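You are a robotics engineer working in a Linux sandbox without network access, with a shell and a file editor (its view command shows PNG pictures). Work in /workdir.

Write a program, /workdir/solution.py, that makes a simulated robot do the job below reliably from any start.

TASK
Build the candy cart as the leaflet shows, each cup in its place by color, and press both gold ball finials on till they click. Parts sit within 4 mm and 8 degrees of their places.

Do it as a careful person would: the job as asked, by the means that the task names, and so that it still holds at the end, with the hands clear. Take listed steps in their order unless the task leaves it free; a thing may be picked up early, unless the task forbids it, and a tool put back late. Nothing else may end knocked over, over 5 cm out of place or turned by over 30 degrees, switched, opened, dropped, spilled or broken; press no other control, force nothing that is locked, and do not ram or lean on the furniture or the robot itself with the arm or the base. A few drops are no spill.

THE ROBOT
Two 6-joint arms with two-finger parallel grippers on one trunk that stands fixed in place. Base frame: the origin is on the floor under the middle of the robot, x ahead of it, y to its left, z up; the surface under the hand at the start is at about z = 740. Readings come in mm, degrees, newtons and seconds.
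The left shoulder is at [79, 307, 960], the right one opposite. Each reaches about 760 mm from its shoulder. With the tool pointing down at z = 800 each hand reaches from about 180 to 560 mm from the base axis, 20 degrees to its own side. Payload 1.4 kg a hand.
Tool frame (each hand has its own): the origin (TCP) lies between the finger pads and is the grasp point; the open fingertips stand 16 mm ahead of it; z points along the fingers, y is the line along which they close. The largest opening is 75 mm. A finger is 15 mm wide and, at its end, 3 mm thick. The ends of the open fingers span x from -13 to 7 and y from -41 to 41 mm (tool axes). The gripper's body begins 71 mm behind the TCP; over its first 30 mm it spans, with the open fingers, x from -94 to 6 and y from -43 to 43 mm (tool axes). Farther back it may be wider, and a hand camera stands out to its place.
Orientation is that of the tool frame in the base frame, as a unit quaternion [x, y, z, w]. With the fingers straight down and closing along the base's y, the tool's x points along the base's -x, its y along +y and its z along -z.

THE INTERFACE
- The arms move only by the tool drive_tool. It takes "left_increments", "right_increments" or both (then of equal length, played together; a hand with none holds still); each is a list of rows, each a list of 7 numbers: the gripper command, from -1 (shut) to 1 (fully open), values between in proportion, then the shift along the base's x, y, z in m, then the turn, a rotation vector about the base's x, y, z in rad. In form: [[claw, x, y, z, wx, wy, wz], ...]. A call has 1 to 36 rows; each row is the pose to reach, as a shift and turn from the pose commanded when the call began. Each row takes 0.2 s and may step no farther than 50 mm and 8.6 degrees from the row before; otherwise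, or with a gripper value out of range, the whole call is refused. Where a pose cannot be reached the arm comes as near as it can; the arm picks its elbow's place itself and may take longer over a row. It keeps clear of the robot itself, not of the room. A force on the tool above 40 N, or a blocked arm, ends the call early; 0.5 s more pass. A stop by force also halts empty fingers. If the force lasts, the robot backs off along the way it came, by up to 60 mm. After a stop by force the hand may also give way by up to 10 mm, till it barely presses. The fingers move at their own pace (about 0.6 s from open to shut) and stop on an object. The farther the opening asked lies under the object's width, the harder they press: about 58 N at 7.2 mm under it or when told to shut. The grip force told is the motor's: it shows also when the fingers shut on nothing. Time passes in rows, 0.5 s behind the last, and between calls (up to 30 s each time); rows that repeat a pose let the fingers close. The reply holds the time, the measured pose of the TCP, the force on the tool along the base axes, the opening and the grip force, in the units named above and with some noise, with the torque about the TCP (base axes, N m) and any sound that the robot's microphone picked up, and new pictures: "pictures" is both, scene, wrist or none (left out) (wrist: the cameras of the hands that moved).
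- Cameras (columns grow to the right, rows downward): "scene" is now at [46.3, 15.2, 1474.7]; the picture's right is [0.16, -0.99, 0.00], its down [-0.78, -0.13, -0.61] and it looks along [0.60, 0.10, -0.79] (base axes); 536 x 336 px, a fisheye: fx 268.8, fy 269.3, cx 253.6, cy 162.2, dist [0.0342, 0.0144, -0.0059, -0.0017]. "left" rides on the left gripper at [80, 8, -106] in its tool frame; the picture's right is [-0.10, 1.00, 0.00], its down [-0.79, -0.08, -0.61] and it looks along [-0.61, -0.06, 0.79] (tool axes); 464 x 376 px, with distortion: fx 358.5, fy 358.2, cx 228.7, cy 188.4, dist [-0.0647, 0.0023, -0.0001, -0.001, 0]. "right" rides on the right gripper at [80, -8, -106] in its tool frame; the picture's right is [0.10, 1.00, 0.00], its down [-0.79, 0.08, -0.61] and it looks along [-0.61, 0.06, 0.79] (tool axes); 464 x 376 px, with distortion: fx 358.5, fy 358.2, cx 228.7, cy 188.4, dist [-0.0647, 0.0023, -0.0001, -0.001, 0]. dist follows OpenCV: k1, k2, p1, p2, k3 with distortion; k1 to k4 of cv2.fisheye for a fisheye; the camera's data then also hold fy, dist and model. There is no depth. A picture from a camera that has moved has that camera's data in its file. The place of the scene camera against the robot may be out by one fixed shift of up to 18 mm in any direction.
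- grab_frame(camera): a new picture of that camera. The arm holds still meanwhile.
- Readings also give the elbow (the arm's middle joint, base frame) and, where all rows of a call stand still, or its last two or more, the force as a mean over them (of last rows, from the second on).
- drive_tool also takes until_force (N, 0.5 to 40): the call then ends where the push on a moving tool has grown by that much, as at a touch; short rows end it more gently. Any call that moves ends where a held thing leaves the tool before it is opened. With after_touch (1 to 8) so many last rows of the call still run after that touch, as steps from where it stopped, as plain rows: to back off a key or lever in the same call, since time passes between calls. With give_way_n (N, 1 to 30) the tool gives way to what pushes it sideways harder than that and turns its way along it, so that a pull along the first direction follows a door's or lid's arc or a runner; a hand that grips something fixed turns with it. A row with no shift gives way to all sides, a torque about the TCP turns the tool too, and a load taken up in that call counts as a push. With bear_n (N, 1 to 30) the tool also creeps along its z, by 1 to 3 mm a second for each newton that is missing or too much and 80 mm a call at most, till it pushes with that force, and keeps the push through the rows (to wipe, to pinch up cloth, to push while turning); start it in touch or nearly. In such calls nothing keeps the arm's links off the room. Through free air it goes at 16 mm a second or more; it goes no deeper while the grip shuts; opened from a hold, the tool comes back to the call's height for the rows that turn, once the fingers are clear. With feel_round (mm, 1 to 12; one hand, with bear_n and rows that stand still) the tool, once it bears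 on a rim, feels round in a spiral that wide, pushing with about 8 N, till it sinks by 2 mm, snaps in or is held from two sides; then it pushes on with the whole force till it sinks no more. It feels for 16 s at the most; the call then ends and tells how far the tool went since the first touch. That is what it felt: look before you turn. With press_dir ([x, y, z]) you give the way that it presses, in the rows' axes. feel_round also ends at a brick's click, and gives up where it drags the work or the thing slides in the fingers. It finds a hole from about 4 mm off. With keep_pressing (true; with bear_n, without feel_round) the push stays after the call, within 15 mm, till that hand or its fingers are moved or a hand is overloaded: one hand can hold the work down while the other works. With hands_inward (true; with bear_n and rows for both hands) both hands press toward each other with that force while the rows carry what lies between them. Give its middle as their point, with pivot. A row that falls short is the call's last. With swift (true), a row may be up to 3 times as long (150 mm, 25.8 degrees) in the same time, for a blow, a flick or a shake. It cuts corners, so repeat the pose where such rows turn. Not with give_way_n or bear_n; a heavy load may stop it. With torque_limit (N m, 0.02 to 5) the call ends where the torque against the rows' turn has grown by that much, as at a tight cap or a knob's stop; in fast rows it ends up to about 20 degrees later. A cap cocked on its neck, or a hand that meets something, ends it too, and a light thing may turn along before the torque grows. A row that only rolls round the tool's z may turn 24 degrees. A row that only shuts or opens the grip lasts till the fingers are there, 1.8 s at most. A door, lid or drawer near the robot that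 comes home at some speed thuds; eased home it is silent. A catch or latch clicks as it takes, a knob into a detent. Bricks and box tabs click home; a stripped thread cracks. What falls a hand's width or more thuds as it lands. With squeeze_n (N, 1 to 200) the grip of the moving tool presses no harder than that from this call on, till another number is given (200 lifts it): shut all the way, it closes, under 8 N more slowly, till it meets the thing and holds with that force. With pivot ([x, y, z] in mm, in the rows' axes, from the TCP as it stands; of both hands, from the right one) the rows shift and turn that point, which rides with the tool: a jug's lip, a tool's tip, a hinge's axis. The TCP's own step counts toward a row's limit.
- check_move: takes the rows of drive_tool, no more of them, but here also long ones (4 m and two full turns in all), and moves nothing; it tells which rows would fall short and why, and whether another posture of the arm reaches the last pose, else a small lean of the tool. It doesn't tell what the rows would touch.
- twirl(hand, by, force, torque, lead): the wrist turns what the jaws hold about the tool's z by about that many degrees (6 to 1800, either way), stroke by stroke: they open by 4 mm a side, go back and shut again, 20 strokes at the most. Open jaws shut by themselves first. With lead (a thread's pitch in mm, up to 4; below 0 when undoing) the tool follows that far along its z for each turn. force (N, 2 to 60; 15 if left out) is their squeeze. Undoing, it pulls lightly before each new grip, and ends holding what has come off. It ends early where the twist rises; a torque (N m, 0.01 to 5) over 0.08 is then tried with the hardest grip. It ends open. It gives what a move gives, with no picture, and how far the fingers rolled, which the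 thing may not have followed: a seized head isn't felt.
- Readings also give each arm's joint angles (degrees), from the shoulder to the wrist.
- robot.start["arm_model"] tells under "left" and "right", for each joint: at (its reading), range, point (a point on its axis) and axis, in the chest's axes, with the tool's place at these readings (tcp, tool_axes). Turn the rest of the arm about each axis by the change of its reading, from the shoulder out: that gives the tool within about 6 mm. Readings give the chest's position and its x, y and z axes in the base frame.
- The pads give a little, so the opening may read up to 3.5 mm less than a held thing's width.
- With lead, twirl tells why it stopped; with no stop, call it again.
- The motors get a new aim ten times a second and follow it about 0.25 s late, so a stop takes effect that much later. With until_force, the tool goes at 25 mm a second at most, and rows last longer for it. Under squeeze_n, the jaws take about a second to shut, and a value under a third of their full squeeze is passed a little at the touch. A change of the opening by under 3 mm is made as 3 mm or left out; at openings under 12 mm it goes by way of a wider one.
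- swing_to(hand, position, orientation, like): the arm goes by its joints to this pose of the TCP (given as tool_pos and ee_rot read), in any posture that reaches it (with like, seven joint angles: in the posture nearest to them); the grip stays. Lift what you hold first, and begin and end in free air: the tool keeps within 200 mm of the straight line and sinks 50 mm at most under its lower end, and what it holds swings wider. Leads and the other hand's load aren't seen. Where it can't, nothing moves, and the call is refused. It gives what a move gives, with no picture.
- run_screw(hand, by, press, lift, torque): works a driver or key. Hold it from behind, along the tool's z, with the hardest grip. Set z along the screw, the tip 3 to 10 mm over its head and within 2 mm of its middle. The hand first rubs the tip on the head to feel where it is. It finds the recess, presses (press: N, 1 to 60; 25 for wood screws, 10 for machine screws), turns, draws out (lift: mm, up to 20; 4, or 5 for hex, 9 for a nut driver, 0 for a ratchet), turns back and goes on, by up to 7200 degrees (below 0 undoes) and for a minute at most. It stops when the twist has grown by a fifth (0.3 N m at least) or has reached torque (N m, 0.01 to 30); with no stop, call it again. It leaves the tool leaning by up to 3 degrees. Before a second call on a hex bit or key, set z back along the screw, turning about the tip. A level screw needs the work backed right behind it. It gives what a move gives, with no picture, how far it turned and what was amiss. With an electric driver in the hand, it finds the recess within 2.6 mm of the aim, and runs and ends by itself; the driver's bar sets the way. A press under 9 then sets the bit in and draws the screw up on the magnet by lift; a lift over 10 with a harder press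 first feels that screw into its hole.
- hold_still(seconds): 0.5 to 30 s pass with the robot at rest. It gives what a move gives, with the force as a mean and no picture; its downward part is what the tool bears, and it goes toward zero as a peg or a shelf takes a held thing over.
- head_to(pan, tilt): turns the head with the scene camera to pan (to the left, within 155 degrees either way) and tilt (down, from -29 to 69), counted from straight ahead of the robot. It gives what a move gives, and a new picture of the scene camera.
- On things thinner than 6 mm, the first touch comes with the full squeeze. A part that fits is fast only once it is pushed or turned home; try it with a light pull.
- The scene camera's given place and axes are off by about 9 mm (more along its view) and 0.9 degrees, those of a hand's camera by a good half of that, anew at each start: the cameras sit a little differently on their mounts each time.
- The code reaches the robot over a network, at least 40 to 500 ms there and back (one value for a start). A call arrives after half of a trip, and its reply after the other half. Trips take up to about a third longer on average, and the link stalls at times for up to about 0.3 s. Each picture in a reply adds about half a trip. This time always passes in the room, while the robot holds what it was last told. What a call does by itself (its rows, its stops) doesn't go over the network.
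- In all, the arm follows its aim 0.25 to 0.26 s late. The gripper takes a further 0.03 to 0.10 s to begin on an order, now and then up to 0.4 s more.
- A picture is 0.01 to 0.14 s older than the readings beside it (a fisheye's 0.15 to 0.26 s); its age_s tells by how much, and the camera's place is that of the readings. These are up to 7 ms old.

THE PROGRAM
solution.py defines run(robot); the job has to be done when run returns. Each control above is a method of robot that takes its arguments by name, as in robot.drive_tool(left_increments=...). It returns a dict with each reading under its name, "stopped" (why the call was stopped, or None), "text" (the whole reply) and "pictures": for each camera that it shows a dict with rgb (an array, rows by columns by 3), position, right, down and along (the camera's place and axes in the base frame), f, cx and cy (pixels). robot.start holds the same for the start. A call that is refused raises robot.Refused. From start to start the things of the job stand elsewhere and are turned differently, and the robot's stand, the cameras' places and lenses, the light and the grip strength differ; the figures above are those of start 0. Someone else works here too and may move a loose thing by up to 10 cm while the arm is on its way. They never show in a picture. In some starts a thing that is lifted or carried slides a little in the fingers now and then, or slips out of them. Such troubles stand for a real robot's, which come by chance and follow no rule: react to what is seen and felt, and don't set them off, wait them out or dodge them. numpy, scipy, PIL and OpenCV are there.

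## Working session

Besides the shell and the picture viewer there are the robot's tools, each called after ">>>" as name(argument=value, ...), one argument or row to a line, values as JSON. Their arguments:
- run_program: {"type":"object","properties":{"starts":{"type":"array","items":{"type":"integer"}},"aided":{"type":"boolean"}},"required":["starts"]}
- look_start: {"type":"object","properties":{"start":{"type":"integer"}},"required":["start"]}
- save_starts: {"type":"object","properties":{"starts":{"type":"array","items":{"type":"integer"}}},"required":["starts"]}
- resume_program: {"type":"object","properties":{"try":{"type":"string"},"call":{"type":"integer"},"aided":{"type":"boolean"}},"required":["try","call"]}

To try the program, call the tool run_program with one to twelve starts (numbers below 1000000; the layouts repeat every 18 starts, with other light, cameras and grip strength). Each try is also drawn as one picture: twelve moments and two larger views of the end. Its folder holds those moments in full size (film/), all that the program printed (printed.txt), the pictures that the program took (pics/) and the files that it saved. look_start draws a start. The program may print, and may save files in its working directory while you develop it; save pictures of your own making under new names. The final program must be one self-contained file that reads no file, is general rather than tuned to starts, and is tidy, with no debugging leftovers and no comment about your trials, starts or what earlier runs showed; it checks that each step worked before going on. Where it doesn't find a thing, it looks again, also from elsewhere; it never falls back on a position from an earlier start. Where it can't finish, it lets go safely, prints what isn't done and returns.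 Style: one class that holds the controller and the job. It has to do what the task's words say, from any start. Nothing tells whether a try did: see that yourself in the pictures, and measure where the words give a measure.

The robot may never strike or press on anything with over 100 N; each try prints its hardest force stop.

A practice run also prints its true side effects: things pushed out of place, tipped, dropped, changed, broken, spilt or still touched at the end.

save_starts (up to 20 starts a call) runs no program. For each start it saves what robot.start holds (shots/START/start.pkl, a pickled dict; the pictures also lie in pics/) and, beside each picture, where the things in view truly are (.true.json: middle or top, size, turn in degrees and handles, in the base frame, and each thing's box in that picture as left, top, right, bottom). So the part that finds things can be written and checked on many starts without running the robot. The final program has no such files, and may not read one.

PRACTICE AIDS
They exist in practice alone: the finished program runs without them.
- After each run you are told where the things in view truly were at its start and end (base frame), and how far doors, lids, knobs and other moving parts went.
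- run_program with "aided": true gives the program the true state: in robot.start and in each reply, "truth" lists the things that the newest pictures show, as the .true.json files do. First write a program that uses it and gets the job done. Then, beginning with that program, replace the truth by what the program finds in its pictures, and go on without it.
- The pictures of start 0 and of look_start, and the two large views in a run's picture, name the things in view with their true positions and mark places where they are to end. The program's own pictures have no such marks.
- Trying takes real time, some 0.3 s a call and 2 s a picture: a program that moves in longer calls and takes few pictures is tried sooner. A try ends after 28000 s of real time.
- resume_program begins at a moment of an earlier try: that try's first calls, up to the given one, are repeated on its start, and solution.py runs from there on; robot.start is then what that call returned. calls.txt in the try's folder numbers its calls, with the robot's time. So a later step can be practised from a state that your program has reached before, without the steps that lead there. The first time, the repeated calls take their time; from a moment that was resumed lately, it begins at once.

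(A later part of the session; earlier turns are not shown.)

```bash
cd /workdir; cat src/q1_belief.py src/q2_move.py src/q3_look.py
```

```text
# ---------------------------------------------------------------- the job

LINK_DOUBT = [spread(15, (0.3, 0.3, 0.7))] + [spread(0.3, (0.1, 0.1, offset)) for offset in (0.6, 0.8, 2, 2, 2.6)]
DROOP = (0, 0, -1.3, 1.5, 0, 0)
JOLT = spread(0.8, 0.15)
FLOOR = block(3000, 3000, TABLE - 100, TABLE - 1.5)
DETOUR = 20.0
LIFT, WIDE, LOOSE = 24.0, 14.0, 7.0
LARGE = ["leaflet", "rack", "deck", "canopy"]
SMALL = ["stand", "cradle", "teal", "orange", "purple", *NAMES["ball"], *NAMES["pin"]]
PARK = (-60, 230, 990, 0)
SURVEY = {"left": [(-5, 260, 935, -15, 0, 0), (10, 365, 965, 0, -8, 20), (42, 380, 960, 0, 10, -15),
                   (66, 290, 935, -12, 0, 10), (33, 230, 935, -18, -8, -10)],
          "right": [(-25, 225, 935, -18, 0, 10), (-15, 370, 965, 0, -8, 20), (18, 400, 950, 2, 0, -20),
                    (48, 380, 960, 0, 10, 10), (62, 260, 935, -15, 0, 10), (22, 200, 935, -20, 0, -20)]}
AWAY = shift(z=5000)
LAG = np.array([0.26, 0.68, 0.55, 0.33, 0.42, 0.35])
SCATTER = np.array([0.07, 0.07, 0.1, 0.1, 0.05, 0.1])
STIFFNESS = np.array([80, 80, 80, 12, 12, 12]) * 1000.0


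class CartBuilder:
    """Builds the cart.

    Links, cameras and things are nodes of one tree, whose frames a Kalman filter keeps up to date
    from the pictures. So each look both finds things and calibrates the arm that took it.
    """

    def __init__(self, robot):
        self.robot, self.nodes, self.cov = robot, {}, np.zeros((0, 0))
        self.arms = {hand: make_arm(robot.start, hand) for hand in HANDS}
        for hand, arm in self.arms.items():
            for k, doubt in enumerate(LINK_DOUBT):
                self.add((hand, k), (hand, k - 1) if k else None, arm.mounts[k] @ turn(Z, DROOP[k]), doubt)
            self.add(hand, (hand, 5), arm.mounts[6], JOLT)
            arm.camera = inv(read_tool(robot.start, hand)) @ make_view(robot.start["pictures"][hand]).frame
            self.add((hand, "camera"), hand, arm.camera, spread((3, 3, 6.5), 0.5))
            arm.posture, arm.aim, arm.opening, arm.lag, arm.sag = arm.start, arm.start, 75.0, LAG, np.zeros(6)
            truest = shift(arm.foot[0] + 380, arm.foot[1], 915) @ DOWN
            self.track(hand, truest)
            self.correct(hand, None, shift(2, 0, -1) @ truest, spread(1.5, 90))
        self.add("beam", None, SAME, spread(0, 0), KINDS["beam"])
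        self.note(robot.start)

    # ------------------------------------------------------------ where things are

    def add(self, name, parent, frame, doubt, kind=None):
        """Enters a node, or starts it afresh."""
        slot = self.nodes[name].slot if name in self.nodes else slice(len(self.cov), len(self.cov) + 6)
        self.cov = np.pad(self.cov, (0, max(slot.stop - len(self.cov), 0)))
        self.cov[slot], self.cov[:, slot] = 0, 0
        self.cov[slot, slot] = doubt
        self.nodes[name] = SimpleNamespace(parent=parent, frame=frame, spin=SAME, slot=slot, kind=kind)

    def things(self):
        return [name for name, node in self.nodes.items() if node.kind]

    def lineage(self, name):
        """The nodes from the room down to this one, each with its frame in the base."""
        if name is None:
            return []
        node = self.nodes[name]
        line = self.lineage(node.parent)
        return line + [(node, (line[-1][1] @ line[-1][0].spin if line else SAME) @ node.frame)]

    def where(self, name, reference=None):
        frame = SAME if name is None else self.lineage(name)[-1][1]
        return frame if reference is None else inv(self.where(reference)) @ frame

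    def sensitivity(self, name, reference):
        """How steps of all nodes move one node against another."""
        rows, back = np.zeros((6, len(self.cov))), inv(self.where(name))
        for sign, end in ((1, name), (-1, reference)):
            for node, frame in self.lineage(end):
                rows[:, node.slot] += sign * adjoint(back @ frame)
        return rows

    def doubt(self, name, reference):
        rows = self.sensitivity(name, reference)
        return rows @ self.cov @ rows.T

    def loosen(self, name, doubt):
        self.cov[self.nodes[name].slot, self.nodes[name].slot] += doubt

    def correct(self, name, reference, frame, noise, left=0.0):
        """Takes in a node's measured frame against another; `left` is the doubt that the measurement left over."""
        before = self.doubt(name, reference) + noise
        gain = self.cov @ self.sensitivity(name, reference).T @ inv(before)
        steps = gain @ step_between(self.where(name, reference), frame)
        self.cov -= gain @ (before - left) @ gain.T
        self.cov = (self.cov + self.cov.T) / 2
        for node in self.nodes.values():
            node.frame = moved(node.frame, steps[node.slot])

    def hand_to(self, name, parent):
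        """From now on the thing goes with this parent."""
        node, change = self.nodes[name], np.eye(len(self.cov))
        change[node.slot] = self.sensitivity(name, parent)
        node.frame, node.parent = self.where(name, parent), parent
        self.cov = change @ self.cov @ change.T

    def track(self, hand, tool):
        """Takes in a reading of the tool's frame. What the calibration misses changes as the arm moves."""
        arm, node = self.arms[hand], self.nodes[hand]
        posture = solve(arm, arm.mounts, tool)[0][0]
        kept = np.exp(-norm(posture - arm.posture) / 60)
        node.frame = moved(arm.mounts[6], kept * step_between(arm.mounts[6], node.frame))
        self.cov[node.slot] *= kept
        self.cov[:, node.slot] *= kept
        self.loosen(hand, (1 - kept ** 2) * JOLT)
        arm.posture = posture
        for k, angle in enumerate(posture):
            self.nodes[hand, k].spin = turn(Z, angle)

    def note(self, reply):
        for hand, arm in self.arms.items():
            self.track(hand, read_tool(reply, hand))
            arm.width = reply[hand + "_width"]
        return reply

    def mounts(self, hand):
        return [self.nodes[hand, k].frame for k in range(6)] + [self.nodes[hand].frame]

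    def postures(self, hand, tools):
        return solve(self.arms[hand], self.mounts(hand), tools)

    # ------------------------------------------------------------ moving an arm

    def divide(self, hand, postures, mm, degrees):
        """The postures after the first, with more between them so that no step is longer than given."""
        tools, fine = chain(self.arms[hand].mounts, postures)[:, 6], []
        for k, (a, b) in enumerate(zip(postures, postures[1:])):
            far, turned = gap(tools[k], tools[k + 1])
            count = int(np.ceil(max(far / mm, turned / degrees, np.abs(b - a).max() / degrees, 0.1)))
            fine += list(np.linspace(a, b, count + 1)[1:])
        return fine

    def send(self, hand, aims, **options):
        """Commands joint angles row by row. Returns the last reply, and whether the arm was held up."""
        arm = self.arms[hand]
        aims = self.divide(hand, [arm.aim] + self.divide(hand, [arm.aim] + list(aims), 46, 8), 49, 8.5)
        for first in range(0, len(aims), 36):
            start, *tools = chain(arm.mounts, [arm.aim] + aims[first:first + 36])[:, 6]
            rows = [[arm.opening / 37.5 - 1, *(tool - start)[:3, 3] / 1000, *turn_vector(tool @ inv(start))] for tool in tools]
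            reply = self.note(self.robot.drive_tool(**{hand + "_increments": rows}, pictures="none", **options))
            reply["halted"] = reply["stopped"] or any("out of reach" in key for key in reply)
            arm.aim = arm.posture if reply["halted"] else aims[first:first + 36][-1]
            if reply["halted"]:
                break
        return reply

    def follow(self, hand, postures, pace=40.0, learn=0.3, **options):
        """Runs through postures. Each joint that moves is commanded ahead by as much as its friction makes it lag;
        the others are left to their friction. How far they end from their aims is learnt at the given rate."""
        arm = self.arms[hand]
        last, side, run, aims = arm.posture, np.zeros(6), np.zeros(6), []
        for posture in self.divide(hand, [arm.posture] + list(postures), pace, min(7, pace / 4)):
            step = np.where(np.abs(posture - last) > 0.05, posture - last, 0)
            side, run = np.where(step != 0, np.sign(step), side), np.where(step * run < 0, step, run + step)
            if not aims:
                aims.append(last + arm.sag + 0.6 * side * arm.lag)
            last = last + step
            aims.append(last + arm.sag + side * arm.lag)
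        reply = self.send(hand, aims, **options)
        if not reply["halted"]:
            short = learn * np.clip(last - arm.posture, -2, 2)
            arm.sag = arm.sag + short * np.where(side != 0, 1, 0.5)
            arm.lag = arm.lag + 0.25 * short * side * (np.abs(run) > 1)
        return reply

    def glide(self, hand, tools, pace, learn=0.3):
        """Takes the tool through frames in straight lines."""
        frames, last = [], self.where(hand)
        for tool in np.reshape(tools, (-1, 4, 4)):
            step = step_between(last, tool)
            frames += [moved(last, part * step) for part in np.linspace(0, 1, int(norm(step[:3]) / 12) + 2)[1:]]
            last = tool
        postures, room = self.postures(hand, frames)
        self.expect(room.min() > -3, f"the {hand} arm can't reach")
        return self.follow(hand, np.clip(postures, *(self.arms[hand].limits + [0.3, -0.3]).T), pace, learn)

    def slopes(self, hand, point):
        """How a point on the tool shifts and turns with each joint, per radian."""
        frames = chain(self.mounts(hand), self.arms[hand].posture)[0]
        axes = frames[:6, :3, 2]
        return np.c_[np.cross(axes, carry(frames[6], point) - frames[:6, :3, 3]), axes].T

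    def nudge(self, hand, tool, point, along, play, span=20):
        """Moves as few joints as will do, till a point on the tool is within `play` of where that tool frame
        would have it. A miss along the given direction counts less; a turn about it counts `span` mm a radian."""
        arm, axial = self.arms[hand], np.outer(along, along)
        weights = block_diag(np.eye(3) - 0.7 * axial, 20 * np.eye(3) + (span - 20) * axial)
        for _ in range(4):
            now = self.where(hand)
            miss = weights @ np.r_[carry(tool, point) - carry(now, point), turn_vector(tool @ inv(now))]
            if norm(miss) < play:
                break
            room = np.minimum(arm.posture - arm.limits[:, 0], arm.limits[:, 1] - arm.posture)
            plans = []
            for used in itertools.product((0, 1), repeat=6):
                slopes = np.radians(weights @ self.slopes(hand, point)) * used
                step = np.clip(np.linalg.solve(slopes.T @ slopes + 0.01 * np.eye(6), slopes.T @ miss), -room - 0.3, room + 0.3)
                plans.append((norm(slopes @ step - miss) ** 2 + norm(slopes * SCATTER) ** 2 + 9 * (not any(used)), step))
            self.follow(hand, [arm.posture + 0.9 * min(plans, key=lambda plan: plan[0])[1]], learn=0.35)

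    def set_fingers(self, hand, opening, squeeze=200):
        arm = self.arms[hand]
        arm.opening = float(np.clip(opening, 0, 75))
        return self.send(hand, [arm.aim] * (4 if opening else 8), squeeze_n=squeeze)

    # ------------------------------------------------------------ looking

    def snap(self, camera):
        view = make_view(self.robot.grab_frame(camera=camera)["pictures"][camera])
        view.camera = (camera, "camera")
        if camera in HANDS:
            self.track(camera, view.frame @ inv(self.arms[camera].camera))
            view.valid[int(project(view, carry(self.where(camera, view.camera), SLIDER))[1]):] = False
        elif view.camera not in self.nodes or gap(view.frame, self.where(view.camera))[1] > 5:
            self.add(view.camera, None, view.frame, spread(9, 0.8))
        view.postures = {hand: arm.posture for hand, arm in self.arms.items()}
        return view

    def recall(self, views):
        """Goes through earlier pictures, with the arms as they stood for each."""
        now = {hand: arm.posture for hand, arm in self.arms.items()}
        for view in [*views, None]:
            for hand, posture in (view.postures if view else now).items():
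                self.track(hand, chain(self.arms[hand].mounts, posture)[0, 6])
            if view:
                yield view

    def family(self, name):
        """A thing and all things that go with it."""
        return [name] + [member for other in self.things() if self.nodes[other].parent == name for member in self.family(other)]

    def bodies(self, names, reference):
        bodies = []
        for name in names:
            frame = self.where(name, reference)
            if name in HANDS:
                bodies += [(FINGERS[side], frame @ shift(y=side * self.arms[name].width / 2)) for side in FINGERS]
            else:
                bodies.append((self.nodes[name].kind.mesh, frame))
        return bodies

    def shape(self, name):
        return GRIPPER if name in HANDS else self.nodes[name].kind

    def in_view(self, view, name):
        shape = self.shape(name)
        centre = carry(self.where(name, view.camera), shape.middle)
        return (np.abs(centre[:2]) < centre[2] * view.size / (2 * view.f) + 1.3 * shape.radius).all()

    def scenery(self, view, skip=()):
        """A drawing of what the picture should show, without the skipped things. The arms only hide what is behind them."""
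        names = [name for name in (*self.things(), *HANDS) if name not in skip and self.in_view(view, name)]
        drawn = render(view, self.bodies(names, view.camera))
        drawn.names = [name for name in names for _ in range(2 if name in HANDS else 1)]
        for hand in HANDS:
            for point, radius in self.balls(hand):
                point = carry(inv(self.where(view.camera)), point)
                if radius and point[2] > radius + 15:
                    disc = np.zeros(view.valid.shape, np.uint8)
                    cv2.circle(disc, project(view, point).astype(int).tolist(), int(view.f * radius / point[2]), 1, -1)
                    np.maximum(drawn.near, disc / np.float32(point[2] - radius / 2), out=drawn.near)
        return drawn

    def match(self, view, name, slack=0.0):
        """Fits a thing to a picture. `slack` is doubt to be added for the try."""
        shape, guess = self.shape(name), self.where(name, view.camera)
        centre = carry(guess, shape.middle)
        ray, pixel = guess[:3, :3].T @ unit(centre), norm(centre) / view.f
        size = min(shape.radius, 120) / pixel
        noise = spread(np.hypot(shape.rough, 0.25 * pixel), np.degrees((0.3 + shape.rough / pixel / 2) / size))
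        noise[:3, :3] += np.outer(ray, ray) * (np.hypot(0.5, shape.rough / pixel / 2) * norm(centre) / size) ** 2
        cov = self.doubt(name, view.camera) + noise + slack
        search = min(2.5 * np.sqrt(np.trace(cov[:3, :3]) - ray @ cov[:3, :3] @ ray) / pixel, 60)
        twist = cov[3:, 3:] @ ray / np.sqrt(ray @ cov[3:, 3:] @ ray)
        names = self.family(name) if search > 8 and name not in HANDS else [name]
        parts, behind = self.bodies(names, name), self.scenery(view, names)
        starts = [guess @ turn(k * twist) for k in ((0, -1.2, 1.2) if norm(twist) * size > 4 else (0,))]
        result = max((fit(view, parts, guess, cov, behind, search * (search > 2.5), start) for start in starts), key=merit)
        if search > 8 and result.count:
            result = fit(view, parts, guess, cov, behind, 3, result.frame)
        result.noise, result.needed = noise, 0.7 if name in HANDS else np.interp(search, (8, 30), (0.3, 0.42))
        return result

    def observe(self, view, name, slack=0.0):
        """Takes in where a picture shows a thing. True: it was found; False: it is missing; None: the picture can't tell."""
        result = self.match(view, name, slack)
        if result.count < 20:
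            return None
        if merit(result) < result.needed:
            return False
        self.loosen(name, slack)
        self.correct(name, view.camera, result.frame, result.noise, result.cov)
        return True

    def shown(self, view):
        """The things that the picture should show, the largest first."""
        drawn = self.scenery(view)
        owners = np.searchsorted(drawn.firsts, drawn.face[drawn.face > 0], "right") - 1
        areas = np.bincount(owners, minlength=len(drawn.names))
        return [drawn.names[k] for k in np.argsort(-areas) if areas[k] > 60 and drawn.names[k] not in (*HANDS, "beam")]

    def take_in(self, view):
        """Takes in all that a picture shows, and returns what it lacks."""
        return [name for name in self.shown(view) if self.observe(view, name) is False]

    def find(self, name, views, area=WORKPLACE):
        """Searches pictures for a thing that lies loose on the table."""
        node, names = self.nodes[name], self.family(name)
        shape, sights, places = node.kind, [], []
        for view in self.recall(views):
            hidden = cv2.dilate(self.scenery(view, names).near, np.ones((5, 5))) > 0
            sights.append((view, self.where(view.camera), np.float32(view.valid & ~hidden)))
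        for rest in shape.rests:
            upright = [turned for turned in rest @ shape.turns @ inv(rest) if turned[2, 2] > 0.999]
            bodies = [(mesh, rest @ frame) for mesh, frame in self.bodies(names, name)]
            period = 360 / len(upright) if len(upright) < 3 else 1
            places += [(score, frame @ rest) for score, frame in sweep(sights, bodies, shape.radius, period, area)]
        tried = []
        for score, frame in places:
            if score > max(0.15, 0.65 * max(score for score, _ in places)):
                self.lay(name, frame)
                fits = [(self.match(view, name), view) for view in self.recall(views) if self.in_view(view, name)]
                edges = sum(merit(result) * result.count for result, _ in fits) / (sum(result.count for result, _ in fits) + 3)
                tried.append((edges, score, frame, fits))
        edges, _, frame, fits = max(tried, key=lambda place: place[0] + place[1] / 2, default=[0] * 4)
        if edges < 0.38:
            self.lay(name, AWAY)
            return False
        self.lay(name, frame, 30, 20)
        fits.sort(key=lambda pair: -pair[0].count * (merit(pair[0]) - 0.3))
        for view in self.recall(view for _, view in fits):
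            if view is fits[0][1]:
                self.correct(name, view.camera, fits[0][0].frame, fits[0][0].noise, fits[0][0].cov)
            else:
                self.observe(view, name)
        return True

    def flat_doubt(self, frame, mm, degrees):
        """The doubt of a thing at a frame that may have slid and turned on a level top."""
        level = adjoint(pose(rotation=frame[:3, :3].T))
        return level @ spread((mm, mm, 0.1), (0.05, 0.05, degrees)) @ level.T

    def lay(self, name, frame, mm=4, degrees=4):
        """Takes a thing to lie on the table, at about this frame."""
        self.add(name, None, frame, self.flat_doubt(frame, mm, degrees), KINDS[name.split()[0]])

    def look(self, camera, *names):
        """Takes a picture in, the named things first. Returns what it tells of each of these."""
        view = self.snap(camera)
        seen = [self.observe(view, name) for name in names]
        for name in self.shown(view):
            if name not in names:
                self.observe(view, name)
        return seen

    def stance(self, hand, swing, reach, height, tilt, lean=0, roll=0):
        """A tool frame, given from the arm's foot and mirrored for the right arm."""
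        side = 1 if hand == "left" else -1
        return (shift(*self.arms[hand].foot[:2]) @ turn(Z, -side * swing) @ shift(reach, 0, height)
                @ turn(X, side * lean) @ turn(Y, -tilt) @ DOWN @ turn(Z, side * roll))

    def park(self, hand):
        self.go(hand, self.stance(hand, *PARK))

    def survey(self):
        """Looks over the table with all three cameras, and finds the kit."""
        for hand in HANDS:
            self.park(hand)
        self.note(self.robot.head_to(pan=0, tilt=55))
        views = [self.snap("scene")]
        for hand in HANDS:
            for stance in SURVEY[hand]:
                self.go(hand, self.stance(hand, *stance))
                views.append(self.snap(hand))
                self.observe(views[-1], hand)
            self.park(hand)
        for name in LARGE + SMALL:
            self.lay(name, AWAY)
        for name, (holder, frame) in PACKED.items():
            self.add(name, holder, frame, spread(0.7, (1, 13 if "wheel" in name else 0.5, 0.5)), KINDS[name.split()[0]])
        for name in LARGE:
            self.find(name, views[:1])
        for view in self.recall(views[1:]):
            self.take_in(view)
        for name in SMALL:
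            self.find(name, views)
```

```bash
cd /workdir; cat src/q4_plan.py src/q5_hand.py
```

```text
    # ------------------------------------------------------------ planning

    def outline(self, hand, postures, opening=None):
        """Balls that enclose an arm at these postures, and its gripper at an opening: their places and their radii."""
        frames = chain(self.mounts(hand), postures)
        parts = [(carry_all(frames[:, link], place[None]), [radius]) for link, place, radius in self.arms[hand].balls]
        if opening is not None:
            places, radii = gripper_balls(round(opening))
            parts.append((carry_all(frames[:, 6], places), radii))
        return np.concatenate([points for points, _ in parts], 1), np.concatenate([radii for _, radii in parts])

    def balls(self, hand):
        points, radii = self.outline(hand, self.arms[hand].posture, self.arms[hand].width)
        return list(zip(points[0], radii))

    def layout(self):
        """The frames of all things that no hand holds."""
        held = [member for hand in HANDS for member in self.family(hand)]
        return {name: self.where(name) for name in self.things() if name not in held}

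    def blocks(self, layout, skip=None):
        return [FLOOR] + [(frame @ place, size) for name, frame in layout.items() if name != skip
                          for place, size in self.nodes[name].kind.blocks]

    def options(self, hand, name, frame, out, layout, play):
        """The cost of each grip at each turn of a thing at a frame, where it is to be taken or left."""
        shape, blocks = self.nodes[name].kind, self.blocks(layout, name)
        stations = grip_stations(shape, frame, out)
        postures, room = self.postures(hand, stations)
        costs = penalty(room.reshape(stations.shape[:3]).min(2)) + [[grip.cost / 2] for grip in shape.grips]
        costs += crowding(shape, frame, stations, blocks, play, np.isfinite(costs))
        good = np.isfinite(costs)
        postures = postures.reshape(*costs.shape, 5, 6)[good][:, ::2].reshape(-1, 6)
        costs[good] += penalty(clearance(*self.outline(hand, postures), blocks).reshape(-1, 3).min(1))
        return costs

    def best_way(self, name, goal, out, layout):
        """The best way to bring a thing to a goal in one grip."""
        shape, best = self.nodes[name].kind, SimpleNamespace(cost=np.inf)
        for hand in HANDS:
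            take = self.options(hand, name, layout[name], LIFT * Z, layout, WIDE)
            leave = self.options(hand, name, goal, out, layout, LOOSE) if np.isfinite(take).any() else take
            for grip, takes, leaves in zip(shape.grips, take, leave):
                if takes.min() + leaves.min() < best.cost:
                    taken, left = shape.turns[takes.argmin()], shape.turns[leaves.argmin()]
                    best = SimpleNamespace(cost=takes.min() + leaves.min(), hand=hand, name=name, grip=grip, cameras=[hand],
                                           hold=taken @ grip.frame, turned=left @ inv(taken))
        return best

    def pairing(self, names, seats, layout):
        """Shares like parts among their seats: the cost, and the pairs (name, seat) in their best order."""
        plans = []
        for order in itertools.permutations(names):
            cost, then = 0, dict(layout)
            for name, place in zip(order, seats):
                base = then[place.base]
                cost += min(self.best_way(name, base @ place.frame, base[:3, :3] @ place.out, then).cost, DETOUR)
                then[name] = base @ place.frame
            plans.append((cost, list(zip(order, seats))))
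        return min(plans, key=lambda plan: plan[0])

    def site_costs(self, sites, part, seats, cart, layout):
        """What a step of the leaflet would cost in reach, with the deck at each of the sites."""
        shape, names = KINDS[part], NAMES.get(part, [part])
        table = np.full((len(sites), len(names), len(seats)), np.inf)
        takes = {hand: np.array([self.options(hand, name, layout[name], LIFT * Z, layout, WIDE).min(1) for name in names]) for hand in HANDS}
        for k, place in enumerate(seats):
            frame = cart.get(place.base, shift(z=TABLE + 66)) @ place.frame
            stations = grip_stations(shape, frame, place.out)
            snug = crowding(shape, frame, stations, self.blocks(cart), LOOSE)
            for hand, take in takes.items():
                grips, turns = np.nonzero(np.isfinite(snug) & np.isfinite(take).any(0)[:, None])
                if len(grips):
                    room = self.postures(hand, sites[:, None, None] @ stations[grips, turns][:, 2::2])[1]
                    costs = penalty(room.reshape(len(sites), -1, 2).min(2)) + snug[grips, turns]
                    table[:, :, k] = np.minimum(table[:, :, k], (costs[:, None] + take[:, grips]).min(2))
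            cart[names[k]] = frame
        table = np.minimum(table, DETOUR)
        return np.minimum(np.einsum("kii->k", table), np.einsum("kii->k", table[:, ::-1]))

    def choose_site(self):
        """The place for the deck from which the arms reach all seats best."""
        layout, high = self.layout(), shift(z=TABLE + 66)
        here = shift(*layout["deck"][:2, 3]) @ turn(Z, heading(layout["deck"]))
        sites = np.array([here] + [shift(x, y) @ turn(Z, yaw) for x in range(270, 520, 20) for y in range(-140, 160, 20) for yaw in range(0, 360, 15)])
        rims = [carry(place.frame @ pose(part * place.out), KINDS["wheel"].hull) for place in LEAFLET["wheel"] for part in (0, 0.5, 1)]
        footprint = np.vstack(rims + [KINDS["deck"].hull])
        footprint = carry(high, footprint[np.unique(np.round(footprint / 12), axis=0, return_index=True)[1]])
        costs = 3 * penalty(clearance(carry_all(sites, footprint), 0, self.blocks(layout, "deck")[1:]) - 5)
        columns = [drum(radius + 10, TABLE, TABLE + 200, *(carry(layout[name], point))[:2]) for name in layout
                   if name.split()[0] in ("pin", "ball", "handle", "teal", "orange", "purple")
                   for radius, point in [(self.nodes[name].kind.radius, self.nodes[name].kind.middle)]]
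        costs += np.clip(25 - clearance(carry_all(sites, footprint), 0, columns), 0, 50) / 10
        cart = {}
        for part, seats in {"deck": [seat(SAME, LIFT)], **LEAFLET}.items():
            alive = np.flatnonzero(costs < costs.min() + 1.2 * DETOUR)
            costs[np.setdiff1d(np.arange(len(sites)), alive)] = np.inf
            costs[alive] += self.site_costs(sites[alive], part, seats, cart, layout) * ((alive > 0) | (part != "deck"))
        tried = []
        while len(tried) < 12 and np.isfinite(costs.min()) and sum(cost < costs.min() + 8 for cost, _ in tried) < 2:
            site = sites[costs.argmin()]
            costs[(norm(sites[:, :3, 3] - site[:3, 3], axis=1) < 35) & (sites[:, :2, 0] @ site[:2, 0] > 0.9)] = np.inf
            stays = np.allclose(site, here)
            tried.append((self.rehearse(None if stays else site @ high, layout), None if stays else site @ high))
        return min(tried, key=lambda pair: pair[0], default=(0, None))[1]

    def rehearse(self, site, layout):
        """The cost of the whole job, with the deck first moved to a site."""
        cost, layout = 0, dict(layout)
        if site is not None:
            cost, layout["deck"] = self.best_way("deck", site, LIFT * Z, layout).cost, site
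        for part, seats in LEAFLET.items() if np.isfinite(cost) else ():
            more, pairs = self.pairing(NAMES[part], seats, layout)
            layout.update({name: layout[place.base] @ place.frame for name, place in pairs})
            cost += more
        return cost

    def load(self, hand):
        """The thing in a hand, or None."""
        return next((name for name in self.things() if self.nodes[name].parent == hand), None)

    def obstacles(self, hand, puff=10):
        """All that an arm has to keep away from, with the other arm taken to be thicker by `puff`."""
        things = {name: self.where(name) for name in self.things() if name not in self.family(hand)}
        return self.blocks(things) + [(pose(point), [0, 0, 0, 0, radius + puff]) for point, radius in self.balls(OTHER[hand]) if radius]

    def viewpoints(self, hand, point, distances, elevations):
        """Tool frames from which the hand's camera has a free sight of a point, as (cost, azimuth, frame)."""
        sights = np.array(list(itertools.product(range(0, 360, 15), elevations, distances)))
        cameras = np.array([pose(point) @ turn(Z, azimuth) @ turn(Y, down) @ shift(-distance) for azimuth, down, distance in sights])
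        tools = cameras @ turn(Y, -66) @ DOWN @ pose(-self.arms[hand].camera[:3, 3])
        postures, room = self.postures(hand, tools)
        costs, arm = penalty(room - 2), self.obstacles(hand, 0)[-sum(radius > 0 for _, radius in self.balls(OTHER[hand])):]
        good = np.isfinite(costs)
        lines = point + np.linspace(0.25, 1, 12)[:, None] * (cameras[good, None, :3, 3] - point)
        costs[good] += 4 * penalty(self.margins(hand, postures[good], self.obstacles(hand, 25)) - 15) + 8 * penalty(clearance(lines, 0, arm))
        return [(costs[k], sights[k, 0], tools[k]) for k in np.argsort(costs) if np.isfinite(costs[k])]

    def margins(self, hand, postures, blocks):
        """How far an arm and its load keep from blocks at these postures; a cup may not tip, either."""
        arm, name = self.arms[hand], self.load(hand)
        free = clearance(*self.outline(hand, postures, max(arm.opening, arm.width)), blocks)
        if name:
            shape, frames = self.nodes[name].kind, chain(self.mounts(hand), postures)[:, 6] @ self.where(name, hand)
            free = np.minimum(free, clearance(carry_all(frames, shape.hull), 0, blocks))
            free[frames[:, 2, 2] < np.cos(np.radians(shape.tips))] = -FAR
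        return free

    def route(self, hand, goal, margin):
        """Postures that lead to a goal and keep a margin from everything, or None."""
        arm, blocks = self.arms[hand], self.obstacles(hand)
        line, vias = chain(self.mounts(hand), np.linspace(arm.posture, goal, 5))[:, 6], []
        for tool, up, back, tip in itertools.product(line, (0, 25, 60, 110, 170), (0, 60, 140), (0, 18, 40)):
            outward = unit([*(tool[:2, 3] - arm.foot[:2]), 0])
            vias.append(pose(tool[:3, 3] + up * Z - back * outward) @ turn(np.cross(outward, Z), tip) @ pose(rotation=tool[:3, :3]))
        vias, room = self.postures(hand, vias + list(line[::4] @ shift(z=-30)))
        vias, at_ends = vias[room > 2], self.margins(hand, np.array([arm.posture, goal]), blocks)

        def clear(postures):
            away = norm(chain(self.mounts(hand), postures)[:, 6, None, :3, 3] - line[::4, :3, 3], axis=2)
            return self.margins(hand, postures, blocks) > np.minimum((np.minimum(at_ends, 12) - 2 + away / 5).min(1), margin)

        stops = np.vstack([arm.posture, goal, vias[clear(vias)] if len(vias) else vias])
        lengths = norm((stops[:, None] - stops) * [1, 1, 1, 0.6, 0.5, 0.3], axis=2) + 5
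        checked = set()
        while len(checked) < 400:
            before, path = dijkstra(lengths, indices=0, return_predecessors=True)[1], [1]
            if before[1] < 0:
                break
            while path[0]:
                path.insert(0, before[path[0]])
            for a, b in zip(path, path[1:]):
                if (a, b) not in checked and not clear(np.array(self.divide(hand, stops[[a, b]], 12, 3))).all():
                    lengths[a, b] = lengths[b, a] = np.inf
                checked.add((a, b))
            if np.isfinite(lengths[path[:-1], path[1:]]).all():
                return stops[path[1:]]
        return None

    def go(self, hand, tool):
        """Takes the tool to a frame, round whatever is in the way."""
        (goal,), (room,) = self.postures(hand, tool)
        for margin in (25, 12) if room > 0 else ():
            path = self.route(hand, goal, margin)
            if path is not None:
                self.expect(not self.follow(hand, np.repeat(path, 2, axis=0))["halted"], f"the {hand} arm was held up")
                return
        self.expect(False, f"the {hand} arm has no free way")

    # ------------------------------------------------------------ taking and leaving

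    def expect(self, condition, trouble):
        if not condition:
            raise RuntimeError(trouble)

    def take(self, way):
        """Grips a thing and lifts it free."""
        hand, name, grip, shape = way.hand, way.name, way.grip, self.nodes[way.name].kind
        self.set_fingers(hand, grip.width + WIDE)
        self.go(hand, self.where(name) @ way.hold @ shift(z=-grip.depth - HOVER))
        self.loosen(name, self.flat_doubt(self.where(name), 0.5, 0.3))
        self.expect(self.look(hand, name)[0], f"the {name} isn't where it was")
        tool = self.where(name) @ way.hold
        self.glide(hand, tool @ shift(z=-grip.depth - 3), 6)
        self.nudge(hand, tool @ shift(z=-grip.depth - 3), (0, 0, 8), tool[:3, 2], 1.2)
        self.expect(self.look(hand, name)[0], f"the {name} isn't where it was")
        tool = self.where(name) @ way.hold
        self.glide(hand, tool, 4, 0)
        self.nudge(hand, tool, (0, 0, 8), tool[:3, 2], 0.7)
        self.set_fingers(hand, 0, shape.squeeze)
        self.expect(abs(self.arms[hand].width + 1 - grip.width) < 3, f"the fingers missed the {name}")
        self.hand_to(name, hand)
        self.loosen(name, spread(0.7, 1))
        self.centre(way)
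        self.glide(hand, pose(LIFT * Z) @ self.where(hand), 5)
        self.look(hand, name)

    def centre(self, way):
        """Takes in that the fingers hold a thing between them, and flat if it has flat faces."""
        step = step_between(SAME, self.where(way.name, way.hand) @ way.hold)
        flat = self.nodes[way.name].kind.flat
        frame = moved(SAME, step * [1, 0, 1, 1 - flat, 1, 1 - flat]) @ inv(way.hold)
        noise = spread((50, 0.15, 50), (0.3, 30, 0.3) if flat else 30)
        self.correct(way.name, way.hand, frame, adjoint(way.hold) @ noise @ adjoint(way.hold).T)

    def aim(self, way, place, out=0.0, aside=SAME):
        """The tool frame that holds a thing so far out of its seat."""
        return self.where(place.base) @ pose(out * place.way) @ place.frame @ aside @ way.turned @ self.where(way.hand, way.name)

    def seek(self, way, place, start, end, size, phase=0):
        """Moves the thing along its way in. It swings to and fro by `size`, so that it drops in as it passes the mouth."""
        goals = []
        for part in np.linspace(0, 1, 33 if size else 2):
            swing, other = np.sin(part * 8 * np.pi), np.sin(part * 5 * np.pi + phase)
            if len(self.nodes[way.name].kind.turns) > 2:
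                aside = pose(carry(aligning(Z, place.way) @ turn(Z, 270 * part + 57 * phase), size * swing * X))
            else:
                aside = shift(0.3 * size * other, size * swing) @ turn(Z, size * other * 8 / place.span)
            goals.append(self.aim(way, place, start + part * (end - start), aside))
        self.glide(way.hand, goals[0 if size else 1:], 10 if size else 2.5, 0)
        return self.offset(way.name, place)[0] if place.way[2] and len(way.cameras) == 1 else self.review(way, place, 3)

    def offset(self, name, place):
        """How far a thing is out of its seat along its way in and across it, and by how many degrees it is turned."""
        frames = self.where(name, place.base) @ self.nodes[name].kind.turns
        frame = frames[np.einsum("kij,ij->k", frames[:, :3, :3], place.frame[:3, :3]).argmax()]
        miss, twist = frame[:3, 3] - place.frame[:3, 3], np.degrees(turn_vector(inv(place.frame) @ frame))
        return miss @ place.way, norm(np.cross(miss, place.way)), norm(twist * self.nodes[name].kind.shows)

    def review(self, way, place, slide):
        """Looks at the thing in the hand and at its base, after a touch that may have moved either."""
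        self.loosen("deck", self.flat_doubt(self.where("deck"), slide, slide / 2))
        self.loosen(way.name, spread(0.3, 0.5))
        self.centre(way)
        for camera in way.cameras:
            self.look(camera, place.base, way.name)
        if way.name == "canopy":
            a, b = sorted((carry(self.where(name, "deck"), (0, 0, 124)) for name in NAMES["upright"]), key=lambda dowel: dowel[0])
            place.frame = shift(*(a + b)[:2] / 2, place.frame[2, 3]) @ aligning(X, (b - a) * [1, 1, 0])
        return self.offset(way.name, place)[0]

    def watch(self, way):
        """Brings the free hand to where it sees the cart from the side, since the canopy hides it from the hand that holds it."""
        hand, deck = OTHER[way.hand], self.where("deck")
        self.set_fingers(hand, 75)
        views = self.viewpoints(hand, carry(deck, (0, 0, 80)), (250, 290, 330), (10, 20, 30))
        views.sort(key=lambda view: view[0] + 2 * np.cos(np.radians(view[1] - heading(deck))) ** 2 + 2 * view[2][2, 2] ** 2)
        self.expect(views, "no camera can see under the canopy")
        self.go(hand, views[0][2])
        way.cameras.append(hand)

    def line_up(self, way, place):
        """Holds the thing just before the mouth of its seat."""
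        hand, out = way.hand, self.where(place.base)[:3, :3] @ place.way
        self.glide(hand, self.aim(way, place, place.depth + 3), 4)
        for _ in range(2):
            self.review(way, place, 0.5)
            far = self.offset(way.name, place)[1] > 2
            self.nudge(hand, self.aim(way, place, place.depth + 2.2), self.where(way.name, hand)[:3, 3], out, place.play, place.span)
            if not far:
                break

    def push_home(self, way, place, out):
        """Pushes a thing that has entered its seat to the end, and jiggles it where it catches."""
        for size in (0, 0, 1.5, 1.5):
            if out > 1.2:
                out = self.seek(way, place, out, -2, size)
        return self.review(way, place, 1.5) < 2.2

    def insert(self, way, place):
        """Brings the thing in the hand into its seat."""
        hand, name, place = way.hand, way.name, copy.copy(place)
        self.go(hand, self.aim(way, place, place.depth + 10))
        if name == "canopy":
            self.watch(way)
        self.review(way, place, 0.5)
        for attempt, size in enumerate((0, 0, 1.5, 0, 2.5, 1.5, 3.5, 3.5)):
            self.line_up(way, place)
            out = self.seek(way, place, place.depth + 1.5, place.depth - 4, size, attempt)
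            slant = place.span * abs(self.where(name, place.base)[:3, 0] @ place.way)
            if out + slant < place.depth - 1.2 and self.push_home(way, place, out):
                return
            back = place.depth + 4 - self.offset(name, place)[0]
            self.glide(hand, pose(back * self.where(place.base)[:3, :3] @ place.way) @ self.where(hand), 4, 0)
        self.expect(False, f"the {name} won't go in")

    def press(self, way):
        """Presses the thing in the hand straight down, harder and harder, till it clicks."""
        hand, arm = way.hand, self.arms[way.hand]
        point, start, rest = self.where(way.name, hand)[:3, 3], self.where(hand), arm.posture + arm.sag
        for force in range(3, 37, 3):
            slopes = self.slopes(hand, point)
            reply = self.send(hand, np.linspace(arm.aim, rest - np.degrees(force * slopes[2] / STIFFNESS), 4)[1:])
            now = self.where(hand)
            self.robot.log('   press', force, reply[hand + '_ft_force'], carry(now, point) - carry(start, point), np.degrees(turn_vector(now @ inv(start))), reply['text'][-200:] if 'click' in reply['text'] else '')
            if "click" in reply["text"] or reply["halted"]:
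                break
            miss = np.r_[(carry(start, point) - carry(now, point)) * [1, 1, 0], turn_vector(start @ inv(now))]
            rest = rest + 0.6 * np.degrees(np.linalg.solve(slopes, miss))
        self.send(hand, np.linspace(arm.aim, arm.posture + arm.sag, 6)[1:])

    def leave(self, way, base):
        """Lets go of a thing, and draws the hand back."""
        hand, name = way.hand, way.name
        self.follow(hand, [self.arms[hand].posture], learn=0)
        self.hand_to(name, base)
        self.set_fingers(hand, way.grip.width + LOOSE)
        self.glide(hand, self.where(hand) @ shift(z=-way.grip.depth - HOVER), 5, 0)

    def fit_part(self, name, place):
        base = self.where(place.base)
        way = self.best_way(name, base @ place.frame, base[:3, :3] @ place.out, self.layout())
        self.expect(np.isfinite(way.cost), f"no arm can fit the {name}")
        self.make_room(way.hand)
        self.take(way)
        self.insert(way, place)
        if name in NAMES["ball"]:
            self.press(way)
        self.leave(way, place.base)
        self.loosen("deck", self.flat_doubt(self.where("deck"), 1, 0.5))
        self.loosen(name, spread(1, 1.5))
        for camera in way.cameras:
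            self.look(camera, place.base, name)

    def make_room(self, hand):
        other = OTHER[hand]
        if gap(self.where(other), self.stance(other, *PARK))[0] > 30:
            self.park(other)

    def set_down(self, name, frame):
        """Moves a thing to another place on the table."""
        way = self.best_way(name, frame, LIFT * Z, self.layout())
        self.expect(np.isfinite(way.cost), f"no arm can move the {name}")
        self.make_room(way.hand)
        self.take(way)
        place = seat(frame, 0, base=None)
        self.go(way.hand, self.aim(way, place, LIFT))
        self.look(way.hand, name)
        self.glide(way.hand, self.aim(way, place, -1.5), 3, 0)
        self.leave(way, None)
        self.lay(name, frame @ way.turned, 3, 2)
        self.expect(self.look(way.hand, name)[0], f"the {name} doesn't stand where it was put")
```

```bash
cd /workdir; ls runs; cat runs/026*/dbg.txt | cut -c1-200 | head -40; cat runs/026*/calls.txt | tail -30 | cut -c1-200; ls runs/026*/; cat tmp/see.py tmp/ed.py
```

```text
002_start1
003_start0
004_start0
005_start4
006_start4
007_start4
008_start4
009_start1
010_start1
011_start1
012_start1
013_start1
016_start0
016_start1
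016_start2
016_start3
016_start4
016_start5
016_start6
016_start7
016_start8
017_start10
017_start11
017_start12
017_start13
017_start14
017_start15
017_start16
017_start17
017_start9
018_start1
019_start1
020_start1
021_start1
022_start1
023_start1
024_start1
025_start1
026_start1
[649] True [ 473.7 -328.6  757.3]
[649] == fit canopy [  0.    0.  112.1] t=989
[649]  take canopy right w22 cost 0.8 tilt 30 at [ 473.7 -324.6  780.7]
[652]  look r canopy:0.81/781/5/2.3 ball 2:0.70/51/7/2.3
[654]  look r canopy:0.82/832/24/2.1 ball 2:0.69/49/4/0.7
[660]  look r canopy:0.80/892/4/0.4 ball 2:0.84/20/1/1.4
[660]   held 21.4 [-0.5 -0.  -0.7  0.5  0.4 -0.2]
[661]   !! stopped in row 5 (right hand): the held thing left the tool; the commanded pose is now the measured one {}
[661]                                         ~~~~~~~~~~~~~~~~^^^^^^^^^^^^^
  File "solution.py", line 1560, in fit_part
    self.insert(way, place)
    ~~~~~~~~~~~^^^^^^^^^^^^
  File "solution.py", line 1517, in insert
    self.go(hand, self.aim(way, place, place.depth + 10))
    ~~~~~~~^^^^^^^^^^^^^^^^^^^^^^^^^^^^^^^^^^^^^^^^^^^^^^
  File "solution.py", line 1410, in go
    self.expect(not self.follow(hand, np.repeat(path, 2, axis=0))["halted"], f"the {hand} arm was held up")
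    ~~~~~~~~~~~^^^^^^^^^^^^^^^^^^^^^^^^^^^^^^^^^^^^^^^^^^^^^^^^^^^^^^^^^^^^^^^^^^^^^^^^^^^^^^^^^^^^^^^^^^^^
  File "solution.py", line 1418, in expect
    raise RuntimeError(trouble)
RuntimeError: the right arm was held up

[661] real 18
632 966.5 s drive_tool
633 967.5 s drive_tool
634 968.5 s drive_tool
635 969.4 s drive_tool
636 970.4 s drive_tool
637 970.5 s grab_frame
638 972.1 s drive_tool
639 973.0 s drive_tool
640 973.1 s grab_frame
641 975.1 s drive_tool
642 976.7 s drive_tool
643 976.7 s grab_frame
644 978.4 s drive_tool
645 979.9 s drive_tool
646 984.3 s drive_tool
647 984.7 s grab_frame
648 989.4 s drive_tool
649 989.4 s grab_frame
650 991.6 s drive_tool
651 995.4 s drive_tool
652 995.4 s grab_frame
653 996.8 s drive_tool
654 996.8 s grab_frame
655 999.0 s drive_tool
656 999.9 s drive_tool
657 1000.9 s drive_tool
658 1003.2 s drive_tool
659 1005.2 s drive_tool
660 1005.2 s grab_frame
661 1007.3 s drive_tool
calls.txt
ck649.pkl
dbg.txt
film
film.png
pic649.pkl
pic652.pkl
pic654.pkl
pic660.pkl
pics
post652.pkl
post654.pkl
post660.pkl
pre649.pkl
pre652.pkl
pre654.pkl
pre660.pkl
printed.txt
solution.py
"""see.py run n[:name,name][@crop] ... -> /tmp/see.png : pictures of a run with the belief after each drawn in"""
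from dev import *
def belief(path):
    b=CartBuilder.__new__(CartBuilder); b.__dict__.update(pickle.load(open(path,'rb')))
    for n,x in b.nodes.items(): x.kind=KINDS[n.split()[0]] if x.kind else None
    return b
def rundir(r): return glob.glob(f'/workdir/runs/{r}*')[0]
def picture(run,n,which='post'):
    d=rundir(run); r=pickle.load(open(f'{d}/pic{n}.pkl','rb')); cam=list(r['pictures'])[0]
    b=belief(f'{d}/{which}{n}.pkl' if os.path.exists(f'{d}/{which}{n}.pkl') else f'{d}/pre{n}.pkl')
    v=make_view(r['pictures'][cam]); v.camera=(cam,'camera'); v.cam=cam; v.postures={h:a.posture for h,a in b.arms.items()}
    if cam in HANDS: v.valid[int(project(v,carry(b.where(cam,v.camera),SLIDER))[1]):]=False
    return b,v
if __name__=='__main__':
    ims=[]
    for a in sys.argv[2:]:
        a,_,crop=a.partition('@'); n,_,names=a.partition(':')
        b,v=picture(sys.argv[1],int(n)); names=names.replace('_',' ').split(',') if names else b.shown(v)
        if names==['none']: im=np.ascontiguousarray(bright(v.image)[...,::-1]); im=im if v.cam=='scene' else np.ascontiguousarray(im[::-1,::-1])
        else: im=overlay(v,b.bodies(names,v.camera),b.scenery(v,names),sc=3 if crop else 1,crop=int(crop) if crop else None,text=n,spacing=4)
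        s=min(1,620/max(im.shape[:2])); ims.append(cv2.resize(im,None,fx=s,fy=s,interpolation=cv2.INTER_AREA))
    grid(ims,'/tmp/see.png',min(len(ims),3 if max(i.shape[1] for i in ims)<500 else 2))
def sub(f,a,b):
    f='/workdir/'+f; s=open(f).read(); assert s.count(a)==1,(f,a,s.count(a)); open(f,'w').write(s.replace(a,b))
def between(f,a,b,new):
    f='/workdir/'+f; s=open(f).read(); i=s.index(a); j=s.index(b,i) if b else len(s); open(f,'w').write(s[:i]+new+s[j:])
```

```bash
cd /workdir; tail -45 runs/023*/dbg.txt | cut -c1-220; cat runs/025*/dbg.txt | cut -c1-200 | head -30
```

```text
[605]  look l deck:0.67/1270/1/1.0 upright 1:0.66/211/0/0.2 canopy:0.05/230/3/2.6
[605]   offset [-0.2  0.7  0.5] [-0.3 -0.6 -0.2]
[609]  look l deck:0.64/143/3/2.2 upright 1:0.79/129/1/1.3 canopy:0.14/338/4/3.7
[609]   offset [-0.6  1.1  0.3] [-0.2 -1.  -0.6]
[609] == fit upright 2 [95.  0.  0.] t=930
[609]  take upright 2 left w6 cost 0.8 tilt 30 at [480.5 396.6 838.9]
[612]  look l upright 2:0.77/160/3/1.7 rack:0.91/171/2/1.1
[614]   nudge 1 [ 1.6 -0.2  1.9] -> [-0.3  0.1  0.7] 0.1deg
[615]  look l upright 2:0.74/166/2/0.9 rack:0.91/176/1/0.6
[616]   nudge 0 [-0.1  0.1  0. ] -> [-0.1  0.1  0. ] 0.1deg
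[619]  look l upright 2:0.66/218/2/0.7 rack:0.90/207/3/1.5
[619]   held 5.1 [-0.3 -0.  -0.8  0.2  0.  -0.1]
[621]  look l deck:0.78/78/3/1.9 upright 2:0.66/215/0/0.4 canopy:0.26/470/4/4.9
[630]   nudge 8 [-0.9  1.1  0.9] -> [-0.2  0.7  1.1] 0.9deg
[631]  look l deck:0.76/105/6/1.2 upright 2:0.66/219/0/0.3 canopy:0.26/467/1/2.2
[631]   offset [14.9  1.3  0.7] [-1.1  0.7 14.9]
[636]   nudge 5 [-1.3  0.1  1.4] -> [-0.1  0.2 -0.3] 0.6deg
[637]  look l deck:0.78/98/0/0.2 upright 2:0.65/218/0/0.1 canopy:0.25/472/1/2.1
[637]   offset [13.5  0.7  0.6] [-0.7 -0.2 13.5]
[639]   nudge 2 [-0.5 -0.5  0. ] -> [ 0.2  0.3 -0.4] 0.5deg
[640]  look l deck:0.79/93/0/0.2 upright 2:0.66/217/0/0.0 canopy:0.25/463/1/1.1
[640]   offset [13.3  0.6  0.5] [-0.5 -0.1 13.3]
[640]   offset [13.3  0.6  0.5] [-0.5 -0.1 13.3]
[641]   offset [5.3 2.  0.3] [1.6 1.2 5.3]
[642]   offset [-0.6  0.8  0.2] [-0.4 -0.7 -0.6]
[643]  look l deck:0.80/88/0/1.0 upright 2:0.63/219/0/0.3 canopy:0.24/462/1/2.5
[643]   offset [-0.1  0.9  0.3] [-0.1 -0.9 -0.1]
[647]  look l deck:0.62/91/2/2.1 upright 2:0.87/134/0/0.8 canopy:0.29/424/2/3.7
[647]   offset [-0.5  1.3  0.3] [ 0.1 -1.3 -0.5]
[647] == fit canopy [  0.    0.  112.1] t=984
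[648]  take canopy right w22 cost 0.8 tilt 30 at [ 489.6 -260.4  780.7]
[651]  look r canopy:0.28/794/5/2.7 leaflet:0.85/80/1/8.1
[651] ay)
    ~~~~~~~~~^^^^^
  File "solution.py", line 1587, in take
    s.robot.log(' take', way.name, way.hand, f'w{way.grip.width} cost {way.cost:.1f} tilt {np.degrees(np.arccos(-T[2, 2])):.0f} at', T[:3, 3]); super().take(way)
                                                                                                                                                ~~~~~~~~~~~~^^^^^
  File "solution.py", line 1408, in take
    self.expect(self.look(hand, name)[0], f"the {name} isn't where it was")
    ~~~~~~~~~~~^^^^^^^^^^^^^^^^^^^^^^^^^^^^^^^^^^^^^^^^^^^^^^^^^^^^^^^^^^^^
  File "solution.py", line 1400, in expect
    raise RuntimeError(trouble)
RuntimeError: the canopy isn't where it was

[651] real 464
[649] True [ 473.8 -328.6  757.3]
[649] == fit canopy [  0.    0.  112.1] t=989
[649]  take canopy right w22 cost 0.8 tilt 30 at [ 473.7 -324.6  780.7]
[652]  look r canopy:0.81/785/5/2.5 ball 2:0.56/51/6/7.5
[654]  look r canopy:0.82/825/28/2.4 ball 2:0.58/48/9/9.9
[662]  look r canopy:0.80/904/5/0.4 ball 2:0.80/20/6/3.3
[662]   held 21.4 [-0.2  0.  -1.1  0.6  0.6 -0.2]
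[664]  look r deck:0.00/0/0/0.0 canopy:0.78/881/64/3.2
[666]  look r deck:0.00/0/0/0.0 canopy:0.78/888/3/0.8
[671]  look r deck:0.00/0/0/0.0 canopy:0.78/883/0/0.3
[672]   seek 0 [-0.1  0.  19.1  0.8] -> [-0.7 -1.1  9.1  0.7]
[673]   seek 0 [-0.7 -1.1  9.1  0.7] -> [ 4.2  1.1 -0.6  1.1]
[674]  look r deck:0.36/21/2/1.7 canopy:0.78/860/0/0.1
[678]  look r deck:0.10/813/5/3.4 canopy:0.10/785/4/2.1 upright 2:0.12/20/1/1.0
[678]   done canopy [ 3.8 -0.7 -2.2  1.3]
[678] == fit ball 1 [-95.    0.    5.7] t=1027
[679]  take ball 1 left w23 cost 3.3 tilt 30 at [ 262.9 -275.3  757.9]
[683]  look l ball 1:0.56/56/7/6.2 board:0.83/140/6/1.0
[686]  look l ball 1:0.51/56/10/5.5 board:0.74/176/10/0.9
[694]  look l ball 1:0.40/54/2/2.5 board:0.82/148/3/1.0
[694]   held 21.8 [ 0.7  0.  -0.3 -0.6 -0.5 -0.3]
[696]  look l canopy:0.08/619/7/2.1 ball 1:0.45/61/13/8.1 upright 2:0.17/30/5/3.2
[698]  look l canopy:0.07/654/5/3.1 ball 1:0.52/61/10/7.5 upright 2:0.11/30/1/1.9
[702]   seek 0 [ 0.1 -0.3 12.8  0.1] -> [-1.5  1.   8.8  0.6]
[703]   seek 0 [-1.5  1.   8.8  0.6] -> [-4.7  3.8  5.8  1.6]
[704]   seek 0 [-4.7  3.8  5.8  1.6] -> [-3.8  4.5  6.   1.6]
[705]   seek 1.5 [-3.8  4.5  6.   1.6] -> [-4.9  3.   9.3  2.1]
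[706]   seek 1.5 [-4.9  3.   9.3  2.1] -> [-4.9  3.2  9.6  2.1]
[707]  look l canopy:0.06/666/6/2.3 ball 1:0.43/60/7/6.1 upright 2:0.06/31/1/3.0
[710]  look l canopy:0.06/632/9/6.9 ball 1:0.43/60/5/5.2
```

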